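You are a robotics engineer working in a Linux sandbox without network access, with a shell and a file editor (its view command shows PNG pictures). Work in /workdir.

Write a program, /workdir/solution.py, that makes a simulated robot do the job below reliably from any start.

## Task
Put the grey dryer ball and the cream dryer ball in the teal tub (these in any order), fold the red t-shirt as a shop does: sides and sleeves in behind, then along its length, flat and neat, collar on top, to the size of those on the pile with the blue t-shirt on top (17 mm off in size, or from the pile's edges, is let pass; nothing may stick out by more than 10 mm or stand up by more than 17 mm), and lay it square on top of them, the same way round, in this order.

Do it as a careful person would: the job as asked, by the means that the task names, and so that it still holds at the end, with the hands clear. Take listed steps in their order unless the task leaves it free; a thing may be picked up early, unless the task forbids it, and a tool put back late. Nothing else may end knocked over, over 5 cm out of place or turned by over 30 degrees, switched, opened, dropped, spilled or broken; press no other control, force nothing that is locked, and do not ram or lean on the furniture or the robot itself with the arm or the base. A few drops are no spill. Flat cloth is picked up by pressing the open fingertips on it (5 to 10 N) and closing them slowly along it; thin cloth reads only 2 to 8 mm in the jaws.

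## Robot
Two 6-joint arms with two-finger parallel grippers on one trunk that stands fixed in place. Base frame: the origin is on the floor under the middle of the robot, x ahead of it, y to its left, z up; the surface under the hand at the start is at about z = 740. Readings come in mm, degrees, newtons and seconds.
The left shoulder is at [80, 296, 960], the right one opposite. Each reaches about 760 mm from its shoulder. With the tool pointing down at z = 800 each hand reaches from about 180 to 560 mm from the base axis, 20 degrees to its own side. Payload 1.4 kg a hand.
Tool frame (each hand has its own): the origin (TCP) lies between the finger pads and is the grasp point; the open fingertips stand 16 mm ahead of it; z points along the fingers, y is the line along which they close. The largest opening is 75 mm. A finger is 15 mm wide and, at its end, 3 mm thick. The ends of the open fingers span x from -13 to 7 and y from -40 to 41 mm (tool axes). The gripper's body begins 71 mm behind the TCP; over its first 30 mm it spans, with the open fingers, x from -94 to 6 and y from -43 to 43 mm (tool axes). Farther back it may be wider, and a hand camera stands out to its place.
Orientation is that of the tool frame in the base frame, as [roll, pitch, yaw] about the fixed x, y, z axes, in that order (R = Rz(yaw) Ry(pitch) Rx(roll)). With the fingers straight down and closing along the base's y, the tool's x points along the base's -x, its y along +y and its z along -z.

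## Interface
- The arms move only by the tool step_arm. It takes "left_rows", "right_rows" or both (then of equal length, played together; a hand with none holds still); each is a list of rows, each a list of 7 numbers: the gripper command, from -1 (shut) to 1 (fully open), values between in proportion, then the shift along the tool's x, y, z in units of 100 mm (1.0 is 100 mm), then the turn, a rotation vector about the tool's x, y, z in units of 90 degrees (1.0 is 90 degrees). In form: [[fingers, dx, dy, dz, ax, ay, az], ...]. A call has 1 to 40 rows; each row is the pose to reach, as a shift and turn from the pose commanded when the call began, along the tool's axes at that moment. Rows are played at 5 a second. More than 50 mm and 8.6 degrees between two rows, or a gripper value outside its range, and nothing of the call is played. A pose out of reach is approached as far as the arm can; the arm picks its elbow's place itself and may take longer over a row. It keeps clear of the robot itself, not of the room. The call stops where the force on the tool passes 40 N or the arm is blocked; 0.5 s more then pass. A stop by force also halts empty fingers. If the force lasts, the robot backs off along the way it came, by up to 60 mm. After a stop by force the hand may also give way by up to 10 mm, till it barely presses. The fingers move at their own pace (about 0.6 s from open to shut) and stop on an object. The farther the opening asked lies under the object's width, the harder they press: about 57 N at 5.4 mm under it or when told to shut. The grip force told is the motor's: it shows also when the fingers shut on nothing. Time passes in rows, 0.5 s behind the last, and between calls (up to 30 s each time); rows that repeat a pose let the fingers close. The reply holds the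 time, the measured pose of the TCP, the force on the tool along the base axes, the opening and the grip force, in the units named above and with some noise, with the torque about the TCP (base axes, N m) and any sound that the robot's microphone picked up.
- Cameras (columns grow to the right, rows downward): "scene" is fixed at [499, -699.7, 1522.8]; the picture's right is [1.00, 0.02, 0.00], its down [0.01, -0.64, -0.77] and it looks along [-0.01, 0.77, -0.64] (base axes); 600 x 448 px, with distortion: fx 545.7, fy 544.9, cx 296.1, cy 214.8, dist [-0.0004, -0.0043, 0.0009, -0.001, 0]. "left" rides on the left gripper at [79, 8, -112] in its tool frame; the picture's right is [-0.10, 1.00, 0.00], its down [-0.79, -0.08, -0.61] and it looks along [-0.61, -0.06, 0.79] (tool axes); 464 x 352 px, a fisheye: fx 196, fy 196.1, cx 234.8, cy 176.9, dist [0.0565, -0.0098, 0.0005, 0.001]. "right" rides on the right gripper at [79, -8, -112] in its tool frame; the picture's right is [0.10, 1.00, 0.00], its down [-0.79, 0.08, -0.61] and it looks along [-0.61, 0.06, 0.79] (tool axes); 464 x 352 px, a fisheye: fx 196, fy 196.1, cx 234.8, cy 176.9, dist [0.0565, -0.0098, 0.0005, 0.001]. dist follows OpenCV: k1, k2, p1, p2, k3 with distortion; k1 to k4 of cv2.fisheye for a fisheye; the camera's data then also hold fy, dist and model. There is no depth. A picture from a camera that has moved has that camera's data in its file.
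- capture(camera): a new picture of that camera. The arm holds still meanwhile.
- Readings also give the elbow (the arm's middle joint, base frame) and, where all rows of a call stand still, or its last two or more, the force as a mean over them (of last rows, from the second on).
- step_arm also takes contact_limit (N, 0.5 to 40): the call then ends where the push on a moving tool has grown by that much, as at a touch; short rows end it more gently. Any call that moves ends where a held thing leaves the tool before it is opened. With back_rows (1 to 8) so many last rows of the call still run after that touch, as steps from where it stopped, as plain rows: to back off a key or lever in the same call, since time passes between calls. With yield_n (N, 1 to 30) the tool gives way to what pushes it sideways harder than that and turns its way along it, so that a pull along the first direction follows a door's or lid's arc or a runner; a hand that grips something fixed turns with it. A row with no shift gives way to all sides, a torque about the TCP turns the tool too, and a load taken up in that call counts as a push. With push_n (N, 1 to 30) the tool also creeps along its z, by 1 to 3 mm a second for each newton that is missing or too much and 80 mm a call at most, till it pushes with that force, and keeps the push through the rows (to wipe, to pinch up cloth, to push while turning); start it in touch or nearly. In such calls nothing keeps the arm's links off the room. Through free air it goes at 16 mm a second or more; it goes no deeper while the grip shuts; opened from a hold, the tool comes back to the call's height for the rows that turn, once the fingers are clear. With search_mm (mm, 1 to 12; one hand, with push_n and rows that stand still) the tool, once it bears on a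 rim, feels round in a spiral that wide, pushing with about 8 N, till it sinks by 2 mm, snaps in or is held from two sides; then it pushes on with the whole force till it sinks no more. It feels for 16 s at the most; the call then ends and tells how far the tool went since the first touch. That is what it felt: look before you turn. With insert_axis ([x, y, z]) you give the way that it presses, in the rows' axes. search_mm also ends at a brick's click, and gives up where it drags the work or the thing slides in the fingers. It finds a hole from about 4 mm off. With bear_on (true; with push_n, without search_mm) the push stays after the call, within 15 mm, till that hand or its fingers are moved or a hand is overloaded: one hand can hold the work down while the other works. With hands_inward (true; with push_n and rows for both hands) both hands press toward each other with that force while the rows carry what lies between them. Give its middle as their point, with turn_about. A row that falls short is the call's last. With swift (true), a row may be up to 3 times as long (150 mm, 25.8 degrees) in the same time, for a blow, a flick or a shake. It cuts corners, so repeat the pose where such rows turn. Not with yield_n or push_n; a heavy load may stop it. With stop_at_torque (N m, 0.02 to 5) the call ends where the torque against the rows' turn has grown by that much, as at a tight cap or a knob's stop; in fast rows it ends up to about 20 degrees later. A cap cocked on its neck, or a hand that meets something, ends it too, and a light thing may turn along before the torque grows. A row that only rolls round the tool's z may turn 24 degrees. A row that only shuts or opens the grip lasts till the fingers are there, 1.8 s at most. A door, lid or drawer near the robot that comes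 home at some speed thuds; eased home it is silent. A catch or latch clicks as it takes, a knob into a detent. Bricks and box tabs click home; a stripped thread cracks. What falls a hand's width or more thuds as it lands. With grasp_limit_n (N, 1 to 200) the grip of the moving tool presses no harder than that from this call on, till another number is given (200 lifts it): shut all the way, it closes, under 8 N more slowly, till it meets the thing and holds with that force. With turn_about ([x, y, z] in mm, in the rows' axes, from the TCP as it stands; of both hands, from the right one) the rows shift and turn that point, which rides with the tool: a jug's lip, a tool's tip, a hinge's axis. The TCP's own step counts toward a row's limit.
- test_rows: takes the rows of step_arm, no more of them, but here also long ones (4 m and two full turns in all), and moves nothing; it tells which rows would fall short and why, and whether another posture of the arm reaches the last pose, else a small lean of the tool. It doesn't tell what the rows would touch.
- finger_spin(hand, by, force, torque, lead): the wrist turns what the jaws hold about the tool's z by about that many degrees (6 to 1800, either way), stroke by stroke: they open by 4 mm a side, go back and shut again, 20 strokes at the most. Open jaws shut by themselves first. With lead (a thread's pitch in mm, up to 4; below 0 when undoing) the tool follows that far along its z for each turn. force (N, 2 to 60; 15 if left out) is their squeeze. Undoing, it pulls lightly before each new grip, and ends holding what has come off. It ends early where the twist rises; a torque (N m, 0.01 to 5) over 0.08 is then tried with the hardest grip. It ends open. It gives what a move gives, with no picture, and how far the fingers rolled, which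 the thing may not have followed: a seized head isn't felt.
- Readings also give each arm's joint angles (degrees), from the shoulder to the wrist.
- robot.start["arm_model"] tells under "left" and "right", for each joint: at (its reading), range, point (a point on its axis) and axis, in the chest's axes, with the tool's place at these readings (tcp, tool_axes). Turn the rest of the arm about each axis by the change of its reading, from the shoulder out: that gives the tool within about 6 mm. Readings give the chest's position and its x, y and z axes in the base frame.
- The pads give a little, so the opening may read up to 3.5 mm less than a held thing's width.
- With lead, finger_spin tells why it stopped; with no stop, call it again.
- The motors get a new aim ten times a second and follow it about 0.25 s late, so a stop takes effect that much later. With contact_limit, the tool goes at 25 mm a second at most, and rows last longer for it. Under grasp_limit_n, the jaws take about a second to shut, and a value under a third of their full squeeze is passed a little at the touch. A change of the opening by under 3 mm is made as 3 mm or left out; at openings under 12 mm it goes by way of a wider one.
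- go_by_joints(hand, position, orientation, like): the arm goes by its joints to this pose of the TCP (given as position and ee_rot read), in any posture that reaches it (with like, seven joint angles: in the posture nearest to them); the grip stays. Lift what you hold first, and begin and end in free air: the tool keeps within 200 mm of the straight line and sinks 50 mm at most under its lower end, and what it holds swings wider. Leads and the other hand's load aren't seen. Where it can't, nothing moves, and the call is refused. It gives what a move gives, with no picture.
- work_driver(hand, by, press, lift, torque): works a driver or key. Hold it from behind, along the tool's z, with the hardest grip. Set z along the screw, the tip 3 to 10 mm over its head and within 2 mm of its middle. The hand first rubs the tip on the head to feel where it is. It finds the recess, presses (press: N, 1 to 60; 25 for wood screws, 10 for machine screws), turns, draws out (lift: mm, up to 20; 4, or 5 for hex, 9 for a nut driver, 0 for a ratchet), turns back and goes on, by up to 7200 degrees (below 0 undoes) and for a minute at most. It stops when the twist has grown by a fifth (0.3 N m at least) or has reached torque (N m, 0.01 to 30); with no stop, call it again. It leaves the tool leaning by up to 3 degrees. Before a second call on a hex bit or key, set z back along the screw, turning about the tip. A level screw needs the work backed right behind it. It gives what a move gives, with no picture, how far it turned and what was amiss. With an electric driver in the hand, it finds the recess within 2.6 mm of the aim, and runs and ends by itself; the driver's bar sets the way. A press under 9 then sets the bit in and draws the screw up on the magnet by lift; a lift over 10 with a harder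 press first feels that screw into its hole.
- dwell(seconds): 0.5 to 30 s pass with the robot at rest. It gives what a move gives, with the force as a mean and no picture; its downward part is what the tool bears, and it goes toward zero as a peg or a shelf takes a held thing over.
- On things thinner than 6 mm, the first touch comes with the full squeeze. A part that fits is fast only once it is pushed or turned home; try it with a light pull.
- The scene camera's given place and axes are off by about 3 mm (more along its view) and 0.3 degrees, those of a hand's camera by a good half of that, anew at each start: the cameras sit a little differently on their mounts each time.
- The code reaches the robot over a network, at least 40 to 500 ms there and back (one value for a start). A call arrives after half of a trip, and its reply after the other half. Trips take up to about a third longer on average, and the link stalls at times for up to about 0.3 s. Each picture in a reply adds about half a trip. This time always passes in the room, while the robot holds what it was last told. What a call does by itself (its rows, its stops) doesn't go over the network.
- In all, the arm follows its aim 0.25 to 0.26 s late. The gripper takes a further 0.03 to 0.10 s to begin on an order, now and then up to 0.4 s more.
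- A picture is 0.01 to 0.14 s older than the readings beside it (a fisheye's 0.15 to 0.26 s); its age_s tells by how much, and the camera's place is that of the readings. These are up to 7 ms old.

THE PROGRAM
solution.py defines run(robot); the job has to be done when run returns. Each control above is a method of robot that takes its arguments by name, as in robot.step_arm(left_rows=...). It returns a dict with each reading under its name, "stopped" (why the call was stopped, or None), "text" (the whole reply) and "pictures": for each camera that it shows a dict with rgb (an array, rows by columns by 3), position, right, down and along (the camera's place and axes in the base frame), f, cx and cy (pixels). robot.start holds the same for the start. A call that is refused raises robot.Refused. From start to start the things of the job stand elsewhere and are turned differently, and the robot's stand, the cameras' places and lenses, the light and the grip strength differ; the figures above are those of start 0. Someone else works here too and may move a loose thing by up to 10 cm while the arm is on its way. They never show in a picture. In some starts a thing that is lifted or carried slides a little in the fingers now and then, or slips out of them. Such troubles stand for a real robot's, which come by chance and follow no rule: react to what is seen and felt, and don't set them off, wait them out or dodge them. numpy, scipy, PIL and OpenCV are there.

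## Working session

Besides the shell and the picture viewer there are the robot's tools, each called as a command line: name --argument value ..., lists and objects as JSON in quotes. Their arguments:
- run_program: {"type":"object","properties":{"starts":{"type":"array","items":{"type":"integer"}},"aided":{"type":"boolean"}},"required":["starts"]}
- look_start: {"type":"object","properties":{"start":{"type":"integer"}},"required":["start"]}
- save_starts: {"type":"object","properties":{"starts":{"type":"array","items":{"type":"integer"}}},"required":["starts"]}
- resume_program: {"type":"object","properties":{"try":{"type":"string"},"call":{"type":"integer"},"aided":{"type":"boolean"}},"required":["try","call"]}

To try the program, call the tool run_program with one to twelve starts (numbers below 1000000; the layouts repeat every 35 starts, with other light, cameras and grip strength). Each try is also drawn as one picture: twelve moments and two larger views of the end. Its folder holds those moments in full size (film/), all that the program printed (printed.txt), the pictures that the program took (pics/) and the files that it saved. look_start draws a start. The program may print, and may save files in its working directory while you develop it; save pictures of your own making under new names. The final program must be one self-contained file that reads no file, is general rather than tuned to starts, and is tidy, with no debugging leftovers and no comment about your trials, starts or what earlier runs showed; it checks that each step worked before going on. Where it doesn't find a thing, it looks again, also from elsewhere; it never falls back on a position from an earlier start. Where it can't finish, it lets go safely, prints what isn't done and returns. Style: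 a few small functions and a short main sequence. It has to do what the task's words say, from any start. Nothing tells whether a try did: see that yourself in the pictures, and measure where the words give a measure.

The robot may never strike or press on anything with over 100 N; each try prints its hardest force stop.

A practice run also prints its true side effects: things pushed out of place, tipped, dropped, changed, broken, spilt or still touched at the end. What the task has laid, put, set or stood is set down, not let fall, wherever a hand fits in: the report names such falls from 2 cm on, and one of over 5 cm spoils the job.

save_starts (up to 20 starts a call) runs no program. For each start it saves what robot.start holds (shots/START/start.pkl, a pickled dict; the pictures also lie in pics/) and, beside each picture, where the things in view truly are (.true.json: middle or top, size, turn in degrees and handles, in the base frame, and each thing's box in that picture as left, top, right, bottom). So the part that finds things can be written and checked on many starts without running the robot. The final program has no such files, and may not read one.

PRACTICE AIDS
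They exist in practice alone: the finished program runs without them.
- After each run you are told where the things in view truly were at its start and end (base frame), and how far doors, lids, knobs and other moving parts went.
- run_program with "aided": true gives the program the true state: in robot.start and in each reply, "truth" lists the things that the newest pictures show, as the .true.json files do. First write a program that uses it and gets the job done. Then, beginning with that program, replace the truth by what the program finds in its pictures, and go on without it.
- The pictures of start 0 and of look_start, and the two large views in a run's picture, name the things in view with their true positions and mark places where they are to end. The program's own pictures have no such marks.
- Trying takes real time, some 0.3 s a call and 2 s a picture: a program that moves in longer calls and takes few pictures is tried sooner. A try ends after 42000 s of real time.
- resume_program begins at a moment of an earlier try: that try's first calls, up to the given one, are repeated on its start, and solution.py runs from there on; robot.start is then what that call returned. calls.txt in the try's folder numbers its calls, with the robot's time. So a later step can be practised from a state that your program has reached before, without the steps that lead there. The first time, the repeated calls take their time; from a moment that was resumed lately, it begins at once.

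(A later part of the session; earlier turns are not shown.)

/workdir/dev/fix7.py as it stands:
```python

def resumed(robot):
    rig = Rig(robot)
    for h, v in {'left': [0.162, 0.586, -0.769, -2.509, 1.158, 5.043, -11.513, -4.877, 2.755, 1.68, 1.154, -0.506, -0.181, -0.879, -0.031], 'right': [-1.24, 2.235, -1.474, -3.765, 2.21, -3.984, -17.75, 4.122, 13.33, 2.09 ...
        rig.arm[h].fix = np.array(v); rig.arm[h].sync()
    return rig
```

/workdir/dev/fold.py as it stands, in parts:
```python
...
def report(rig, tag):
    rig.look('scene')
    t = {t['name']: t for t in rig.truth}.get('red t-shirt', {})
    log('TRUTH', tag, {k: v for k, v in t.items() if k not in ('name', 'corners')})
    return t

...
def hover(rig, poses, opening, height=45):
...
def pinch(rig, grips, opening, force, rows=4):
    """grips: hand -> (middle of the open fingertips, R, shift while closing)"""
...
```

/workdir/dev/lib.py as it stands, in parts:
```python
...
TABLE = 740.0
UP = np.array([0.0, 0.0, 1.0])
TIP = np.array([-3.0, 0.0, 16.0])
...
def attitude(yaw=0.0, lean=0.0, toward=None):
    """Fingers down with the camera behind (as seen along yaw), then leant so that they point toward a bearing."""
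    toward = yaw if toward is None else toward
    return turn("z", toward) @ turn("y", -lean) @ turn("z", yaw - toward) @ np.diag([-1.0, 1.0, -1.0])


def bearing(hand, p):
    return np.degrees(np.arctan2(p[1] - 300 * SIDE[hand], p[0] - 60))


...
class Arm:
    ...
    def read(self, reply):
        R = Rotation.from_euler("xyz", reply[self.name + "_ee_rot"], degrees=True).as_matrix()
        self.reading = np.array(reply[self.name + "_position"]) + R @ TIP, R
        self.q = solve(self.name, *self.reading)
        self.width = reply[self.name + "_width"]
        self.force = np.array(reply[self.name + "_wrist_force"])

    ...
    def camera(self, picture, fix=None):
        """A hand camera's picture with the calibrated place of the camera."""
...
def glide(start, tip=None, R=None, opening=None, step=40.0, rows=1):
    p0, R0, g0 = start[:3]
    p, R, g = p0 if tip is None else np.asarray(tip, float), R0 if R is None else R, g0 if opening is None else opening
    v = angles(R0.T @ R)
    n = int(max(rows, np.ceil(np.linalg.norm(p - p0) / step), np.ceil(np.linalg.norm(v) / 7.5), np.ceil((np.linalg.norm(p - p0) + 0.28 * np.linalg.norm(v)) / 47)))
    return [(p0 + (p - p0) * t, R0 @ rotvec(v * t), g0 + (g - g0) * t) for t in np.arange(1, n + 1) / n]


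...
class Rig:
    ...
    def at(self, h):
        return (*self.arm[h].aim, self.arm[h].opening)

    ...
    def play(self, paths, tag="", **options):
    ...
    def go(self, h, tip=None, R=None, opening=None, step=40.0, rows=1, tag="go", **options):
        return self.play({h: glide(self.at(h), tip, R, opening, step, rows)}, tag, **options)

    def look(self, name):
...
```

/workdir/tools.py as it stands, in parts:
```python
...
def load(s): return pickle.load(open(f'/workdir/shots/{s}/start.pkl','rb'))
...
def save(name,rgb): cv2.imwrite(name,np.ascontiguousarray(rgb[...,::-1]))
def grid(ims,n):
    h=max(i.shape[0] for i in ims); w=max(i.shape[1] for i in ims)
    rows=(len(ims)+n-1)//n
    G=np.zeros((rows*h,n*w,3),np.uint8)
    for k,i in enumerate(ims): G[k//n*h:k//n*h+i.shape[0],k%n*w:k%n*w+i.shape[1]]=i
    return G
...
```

View /workdir/v/a.png

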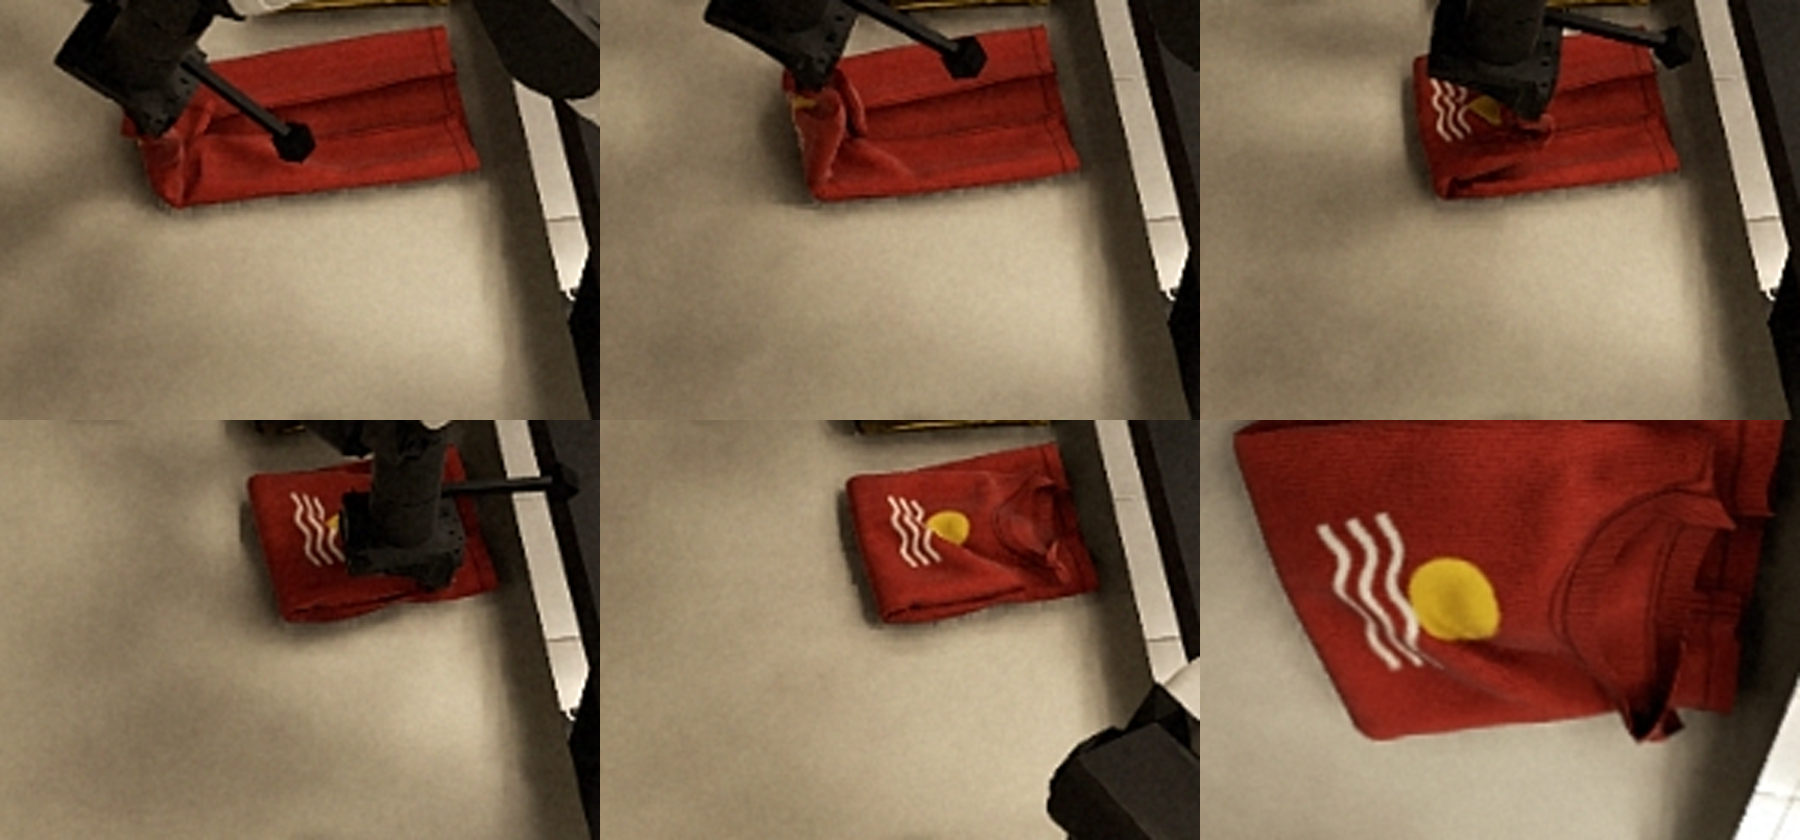

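```bash
cd /workdir && cat > tmp/plate.py <<'E'
import os; os.chdir('/workdir/tmp')
exec(open('../dev/lib.py').read())
from scipy.optimize import minimize
D=pickle.load(open('probe.pkl','rb'))
def dist(P,X=160,Z0=800,Z1=850):
    dx=P[...,0]-X; dz=np.maximum(P[...,2]-Z1,Z0-P[...,2])
    return np.hypot(np.maximum(dx,0),np.maximum(dz,0))+np.minimum(np.maximum(dx,dz),0)
B=[];OK=[];BAD=[]
for R,pts,row,t in D:
    pts=np.array(pts)
    if row is None: OK+=[(R,p) for p in pts[::6]]
    elif row>2: B.append((R,(pts[row-2]+pts[row-3])/2))
    else: BAD.append((R,pts[0]))
print(len(B),len(OK),len(BAD))
def gap(v,L):
    R=np.array([l[0] for l in L]); p=np.array([l[1] for l in L])-R@TIP
    X,Z0,Z1=v[:3]
    cam=np.array([v[3],-v[4],v[5]])
    g1=dist(p+R@cam,X,Z0,Z1)-v[6]
    body=np.array([[x,y,z] for x in (v[7],v[8]) for y in (-v[9],v[9]) for z in np.linspace(v[10],v[11],5)])
    g2=dist(p[:,None]+np.einsum('nij,kj->nki',R,body),X,Z0,Z1).min(1)
    return g1,g2
v0=np.array([160,800,850,85,8,-120,25,-50,15,50,-71,-101.])
for it in range(1):
    f=least_squares(lambda v:np.r_[np.minimum(*gap(v,B)),np.minimum(0,np.minimum(*gap(v,OK))),np.maximum(0,np.minimum(*gap(v,BAD))),(v-v0)/15],v0,loss='soft_l1',f_scale=2)
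    print(f.x,f.cost); g1,g2=gap(f.x,B); print(np.sort(np.minimum(g1,g2)).round(0),(g1<g2).sum())
E
python3 tmp/plate.py
```

```text
110 126 12
[ 177.6  812.6  879.    87.4    8.  -123.9   -3.2  -54.7   -4.1   39.4   22.5  -83.9] 551.1658544678105
[-15. -12. -12. -11.  -9.  -8.  -8.  -7.  -7.  -7.  -7.  -7.  -7.  -6.  -6.  -6.  -6.  -6.  -5.  -5.  -5.  -5.  -5.  -4.  -4.  -4.  -3.  -3.  -3.  -3.  -3.  -2.  -2.  -2.  -2.  -2.  -2.  -2.  -2.
  -2.  -2.  -2.  -1.  -1.  -1.  -1.  -1.  -1.  -0.  -0.  -0.  -0.  -0.  -0.   0.   0.   0.   0.   0.   1.   1.   1.   1.   1.   1.   1.   1.   1.   1.   1.   2.   2.   2.   2.   2.   2.   2.   2.
   2.   2.   2.   2.   2.   3.   3.   3.   3.   3.   3.   3.   3.   4.   4.   4.   5.   5.   5.   5.   5.   5.   5.   6.   6.   6.   6.   7.   7.   8.   9.   9.] 34
```

```bash
cd /workdir && cat >> tmp/plate.py <<'E'
def gap(v,L):
    R=np.array([l[0] for l in L]); p=np.array([l[1] for l in L])-R@TIP
    X,Z0,Z1=v[:3]
    S=v[3:].reshape(-1,4)
    return np.array([np.minimum(dist(p+R@s[:3],X,Z0,Z1),dist(p+R@(s[:3]*[1,-1,1]),X,Z0,Z1) if i else 99)-s[3] for i,s in enumerate(S)])
best=None
rng=np.random.default_rng(0)
for it in range(25):
    v0=np.array([160,810,850, 79,-8,-112,25, -5,30,-80,20, -80,30,-85,20, 20,0,-140,20, -44,0,-150,35,0,15,-30,15.])
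    w=np.r_[1,.05,1,np.ones(24)*.03]
    f=least_squares(lambda v:np.r_[gap(v,B).min(0),np.minimum(0,gap(v,OK).min(0)),np.maximum(0,gap(v,BAD).min(0)),(v-v0)*w],v0+rng.normal(0,8,27),loss='soft_l1',f_scale=2,max_nfev=60)
    if best is None or f.cost<best.cost: best=f
f=best; print(f.x[:3],f.x[3:].reshape(-1,4),f.cost); g=gap(f.x,B); print(np.percentile(g.min(0),[0,5,25,50,75,95,100]),np.bincount(g.argmin(0)))
E
python3 tmp/plate.py | tail -8
```

```text
   2.   2.   2.   2.   2.   3.   3.   3.   3.   3.   3.   3.   3.   4.   4.   4.   5.   5.   5.   5.   5.   5.   5.   6.   6.   6.   6.   7.   7.   8.   9.   9.] 34
[156.4 797.7 854.6] [[  87.2   -9.1 -121.8   19.4]
 [  -0.8   51.7  -52.7   15.4]
 [ -71.4   19.6  -64.7   48.9]
 [  49.   -26.5 -100.4   -4.1]
 [ -44.     0.  -150.    35. ]
 [  -2.8   34.4  -22.6   22.5]] 194.34697204388894
[-10.4  -3.1  -1.1   0.    1.2   3.   11.9] [31 35  7  5  0 32]
```

```bash
cd /workdir && cat > dev/e7.py <<'E'
def snap(rig):
    rig.look('scene'); rig.look('left')

def spy(rig, at, y, z=850):
    p = np.array([400., y, z]); d = np.array(at, float) - p
    b = np.degrees(np.arctan2(d[1], d[0]))
    return glide(rig.at('left'), p, attitude(b, 85, b) if 0 else attitude(b, 80, b))

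def shot(rig, tag, centre):
    h = 'right'
    p = np.array([centre[0] + 20, centre[1], 960.])
    rig.go(h, p, attitude(0, 28))
    pickle.dump(rig.arm[h].camera(rig.look(h)), open(f'top_{tag}.pkl', 'wb'))
    report(rig, tag)

def run(robot):
    rig = resumed(robot); h = 'right'
    rig.play({'left': spy(rig, (420, -280, 0), 190, 880)})
    d = np.array([1., 0, 0])
    p = np.array([454., -42, TABLE + 5]) + d * (7 - 23)
    R = attitude(90)
    hover(rig, {h: (p, R)}, 46)
    pinch(rig, {h: (p, R, -d * 23)}, 46, 5)
    p = rig.at(h)[0]
    for z, lean in ((800, 0), (880, 8), (985, 28)):
        q = np.array([p[0], p[1] - (z - 740) * .2, z])
        rig.go(h, q, attitude(90, lean, bearing(h, q)), step=25); snap(rig)
    path = glide(rig.at(h), [480, -185, 990], attitude(0, 30, 15), step=25)
    path += glide(path[-1], [490, -280, 985], attitude(-90, 25, 0), step=25)
    rig.play({h: path}, 'swing'); snap(rig)
    for q, lean in (((440, -280, 920), 10), ((350, -280, 850), 0), ((250, -280, 800), 0)):
        rig.go(h, q, attitude(-90, lean, 0), step=22); snap(rig)
    p, R, _ = rig.at(h)
    rig.play({h: [(p, R, 30), (p, R, 50), (p, R, 50)] + glide((p, R, 50), p + [0, 0, 60], step=20)}, 'release'); snap(rig)
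    shot(rig, 'a', (334, -280))
    p = np.array([334., -280, 790]); R = attitude(0)
    hover(rig, {h: (p, R)}, 75, 60)
    path = glide(rig.at(h), p + 10 * UP, step=25) + [(p, R, 75, 2), (p, R, 75, 4)] + [(p + np.array([25, 20, 0]) * t, R, 75, np.array([1.2, 1, -4])) for t in (.25, .5, .75, 1, 1)]
    rig.play({h: path}, 'push'); rig.look(h)
    rig.go(h, rig.at(h)[0] + 60 * UP)
    shot(rig, 'b', (334, -280))
E
cat dev/lib.py dev/fold.py dev/fix7.py dev/e7.py > solution.py; python3 dev/fake.py 7; tail -2 runs/008_start7/calls.txt
```

```text
close: []
time 38.3
  OUT OF RANGE left [400. 190. 880.] [ 10.9  41.3  99.3  82.9 -78.  126. ]

241 149.8 s capture
242 153.6 s step_arm
```

```bash
cd /workdir && sed -i "s/rig.play({'left': spy(rig, (420, -280, 0), 190, 880)})/rig.go('left', (380, 40, 830), attitude(0, 35, -60))/" dev/e7.py && cat dev/lib.py dev/fold.py dev/fix7.py dev/e7.py > solution.py; python3 dev/fake.py 7; sed -i "s/(380, 40, 830)/(380, 170, 830)/" dev/e7.py;  cat dev/lib.py dev/fold.py dev/fix7.py dev/e7.py > solution.py; python3 dev/fake.py 7
```

```text
close: [(4.5, 136, 'finger', 'finger'), (5.1, 97, 'finger', 'finger'), (7.1, 82, 'finger', 'hand'), (7.7, 69, 'finger', 'hand'), (8.3, 63, 'finger', 'hand'), (9.6, 92, 'finger', 'finger'), (10.9, 124, 'finger', 'finger')]
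time 36.899999999999984

close: []
time 36.49999999999998
```

resume_program --try "008_start7" --call 242 --aided true

```text
start 7: the program ran to its end; ended at 191 s after 39 calls; force stops 0; side effects: none; picture: runs/009_start7/film.png
truly, at the start (base frame, mm): grey dryer ball middle [384.0, 302.0, 764.0], turned -61.0 degrees; teal tub top [470.0, 430.0, 744.0], turned -90.0 degrees; cream dryer ball middle [579.0, -287.0, 764.0], turned 124.0 degrees; red t-shirt middle [456.0, 80.0, 742.0], its own corners (two of the hem, then the upper outer ends) [[224.0, -87.0, 742.0], [225.0, 246.0, 742.0], [571.0, 332.0, 743.0], [571.0, -173.0, 743.0]], the middle of its top edge [659.0, 80.0, 742.0], 100% lying open; folded blue t-shirt middle [334.0, -280.0, 771.0], turned -91.0 degrees; folded yellow t-shirt middle [333.0, -278.0, 750.0], turned -93.0 degrees; teal tub middle [470.0, 430.0, 762.0], turned -90.0 degrees
truly, at the end (base frame, mm): grey dryer ball middle [384.0, 302.0, 764.0], turned -61.0 degrees; teal tub top [470.0, 430.0, 744.0], turned -90.0 degrees; cream dryer ball middle [579.0, -287.0, 764.0], turned 124.0 degrees; red t-shirt middle [375.0, -272.0, 797.0], its own corners (two of the hem, then the upper outer ends) [[483.0, -211.0, 762.0], [496.0, -311.0, 742.0], [384.0, -289.0, 792.0], [406.0, -326.0, 796.0]], the middle of its top edge [456.0, -297.0, 814.0], 23% lying open; folded blue t-shirt middle [334.0, -280.0, 771.0], turned -91.0 degrees; folded yellow t-shirt middle [333.0, -278.0, 750.0], turned -93.0 degrees; teal tub middle [470.0, 430.0, 762.0], turned -90.0 degrees
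```

```bash
cd /workdir; cut -c1-200 runs/009_start7/log.txt | grep -v OUT; python3 - <<'E'
import sys,glob; sys.path.insert(0,'dev'); from tops import *
d='runs/009_start7'
f=sorted(glob.glob(d+'/pics/*scene.png'))
ims=[cv2.resize(cv2.imread(x)[...,::-1][40:270,150:400],None,fx=1.85,fy=1.85,interpolation=cv2.INTER_CUBIC) for x in f]
ims+=[top(d+f'/top_{t}.pkl',(180,560,-480,-80),res=.9,z=795) for t in 'ab']
save('v/a.png',grid(ims,4))
f=sorted(glob.glob(d+'/pics/*left.png'))
save('v/b.png',grid([cv2.imread(x)[...,::-1] for x in f],4))
E
```

```text
[155.9|10] go l at [377.7 170.9 828.3] err [-2.3  0.9 -1.7] rot [0.  0.1 0.3] F [-3.   1.8  1.8] w 74.9
[160.1|28] hover r at [440.7 -45.  790.6] err [ 2.7 -3.   0.6] rot [-0.  -0.1 -0.4] F [0.7 1.1 1.3] w 46.1
[160.8|59] down r at [439.2 -46.2 753.9] err [ 1.2 -4.2 -3.1] rot [-0.2  0.2 -0.5] F [-1.8 -1.4  1.5] w 46.1
[163.2|269] close r at [423.8 -44.5 746.1] err [ 8.8 -2.5  1.1] rot [ 0.6 -0.8 -0.4] F [5.3 1.4 6. ] w 4.5
[164.5|383] go r at [414.3 -61.5 791.9] err [-0.7 -7.5 -8.1] rot [-0.9  0.8 -0.1] F [-3.4 -1.7 -2. ] w 4.5
[166.0|535] go r at [416.  -75.8 870.1] err [ 1.  -5.8 -9.9] rot [-0.3  0.6 -0.3] F [ 5.2  5.2 -0.7] w 4.2
[167.7|702] go r at [414.1 -95.  979.4] err [-0.9 -4.  -5.6] rot [-0.   0.9 -0. ] F [3.9 2.4 0.8] w 4.2
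[173.2|1052] swing r at [ 488.8 -286.2  979.3] err [-1.2 -6.2 -5.7] rot [-0.8  0.9  0. ] F [6.5 0.6 1.2] w 2.6
[174.7|1156] go r at [ 439.6 -284.6  918.2] err [-0.4 -4.6 -1.8] rot [-0.2  0.2 -0.1] F [-0.5 -0.2  1.3] w 2.6
[176.6|1307] go r at [ 354.1 -286.1  848.1] err [ 4.1 -6.1 -1.9] rot [ 0.3 -0.7 -0.1] F [ 4.3 -0.1  0. ] w 2.2
[178.5|1477] go r at [ 265.4 -286.3  803.9] err [15.4 -6.3  3.9] rot [-0.2 -3.1 -0.4] F [3.2 1.7 1.3] w 2.6
[180.8|1639] release r at [ 249.2 -283.7  858.9] err [-0.8 -3.7 -1.1] rot [ 0.3  0.2 -0.3] F [-0.5  0.3 -2.5] w 50.6
[184.2|1656] go r at [ 355.1 -285.3  956.1] err [ 1.1 -5.3 -3.9] rot [-0.6  0.3 -0.4] F [ 0.   0.2 -1.9] w 50.6
TRUTH a {'centre': [373.0, -276.0, 798.0], 'top_z': 827.0, 'own_corners': [[485.0, -210.0, 766.0], [496.0, -311.0, 742.0], [383.0, -290.0, 791.0], [403.0, -329.0, 799.0]], 'lies_open': 0.23, 'neck': [
[186.3|1667] hover r at [ 334.3 -285.3  849.9] err [ 0.3 -5.3 -0.1] rot [-0.6  0.2 -0.3] F [0.2 0.2 2.7] w 74.9
[188.6|1802] push r at [ 342.2 -271.3  793.6] err [-16.8 -11.3   3.6] rot [-0.9  3.8  0.3] F [-7.3 -3.8  7.7] w 74.9
[189.7|1850] go r at [ 360.2 -267.9  849. ] err [ 1.2 -7.9 -1. ] rot [-0.7  0.1 -0.1] F [-0.8 -0.8 -0.9] w 74.9
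[191.0|1866] go r at [ 356.9 -284.8  959.4] err [ 2.9 -4.8 -0.6] rot [-0.1 -0.3 -0.2] F [2.1 1.2 0.9] w 74.9
TRUTH b {'centre': [375.0, -272.0, 797.0], 'top_z': 830.0, 'own_corners': [[483.0, -211.0, 762.0], [496.0, -311.0, 742.0], [384.0, -289.0, 792.0], [406.0, -326.0, 796.0]], 'lies_open': 0.23, 'neck': [
```

View /workdir/v/a.png

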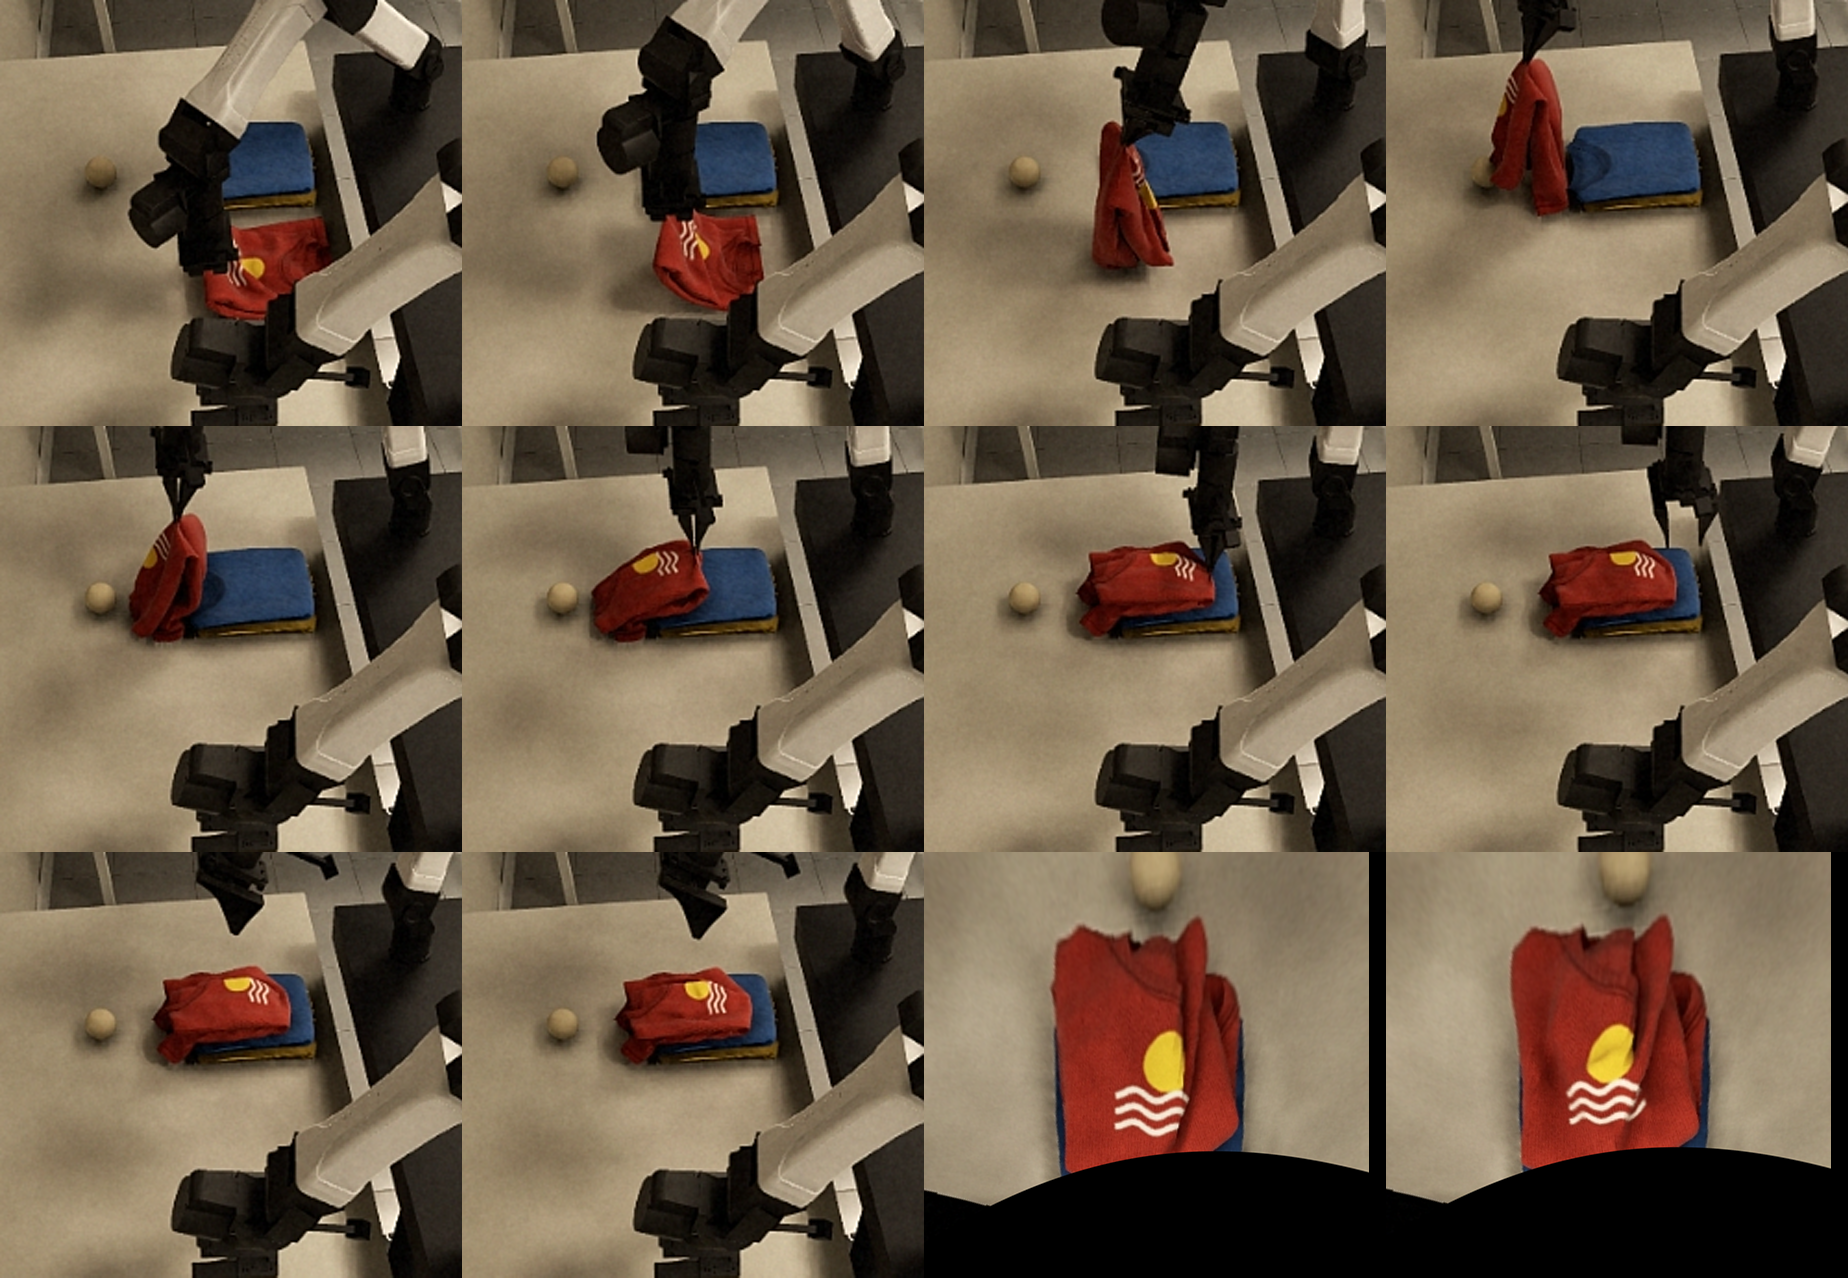

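```bash
cd /workdir && python3 - <<'E'
import sys,glob; sys.path.insert(0,'dev'); from tops import *
d='runs/009_start7'
f=sorted(glob.glob(d+'/pics/*left.png'))
g=lambda im:(255*(im/255.)**.6).astype(np.uint8)
ims=[g(cv2.resize(cv2.imread(x)[...,::-1][100:300,0:260],None,fx=2.3,fy=2.3,interpolation=cv2.INTER_CUBIC)) for x in f[:5]]
ims.append(g(cv2.imread(sorted(glob.glob(d+'/pics/*right.png'))[0])[...,::-1]))
save('v/b.png',grid(ims,3))
E
```

```text
(no output)
```

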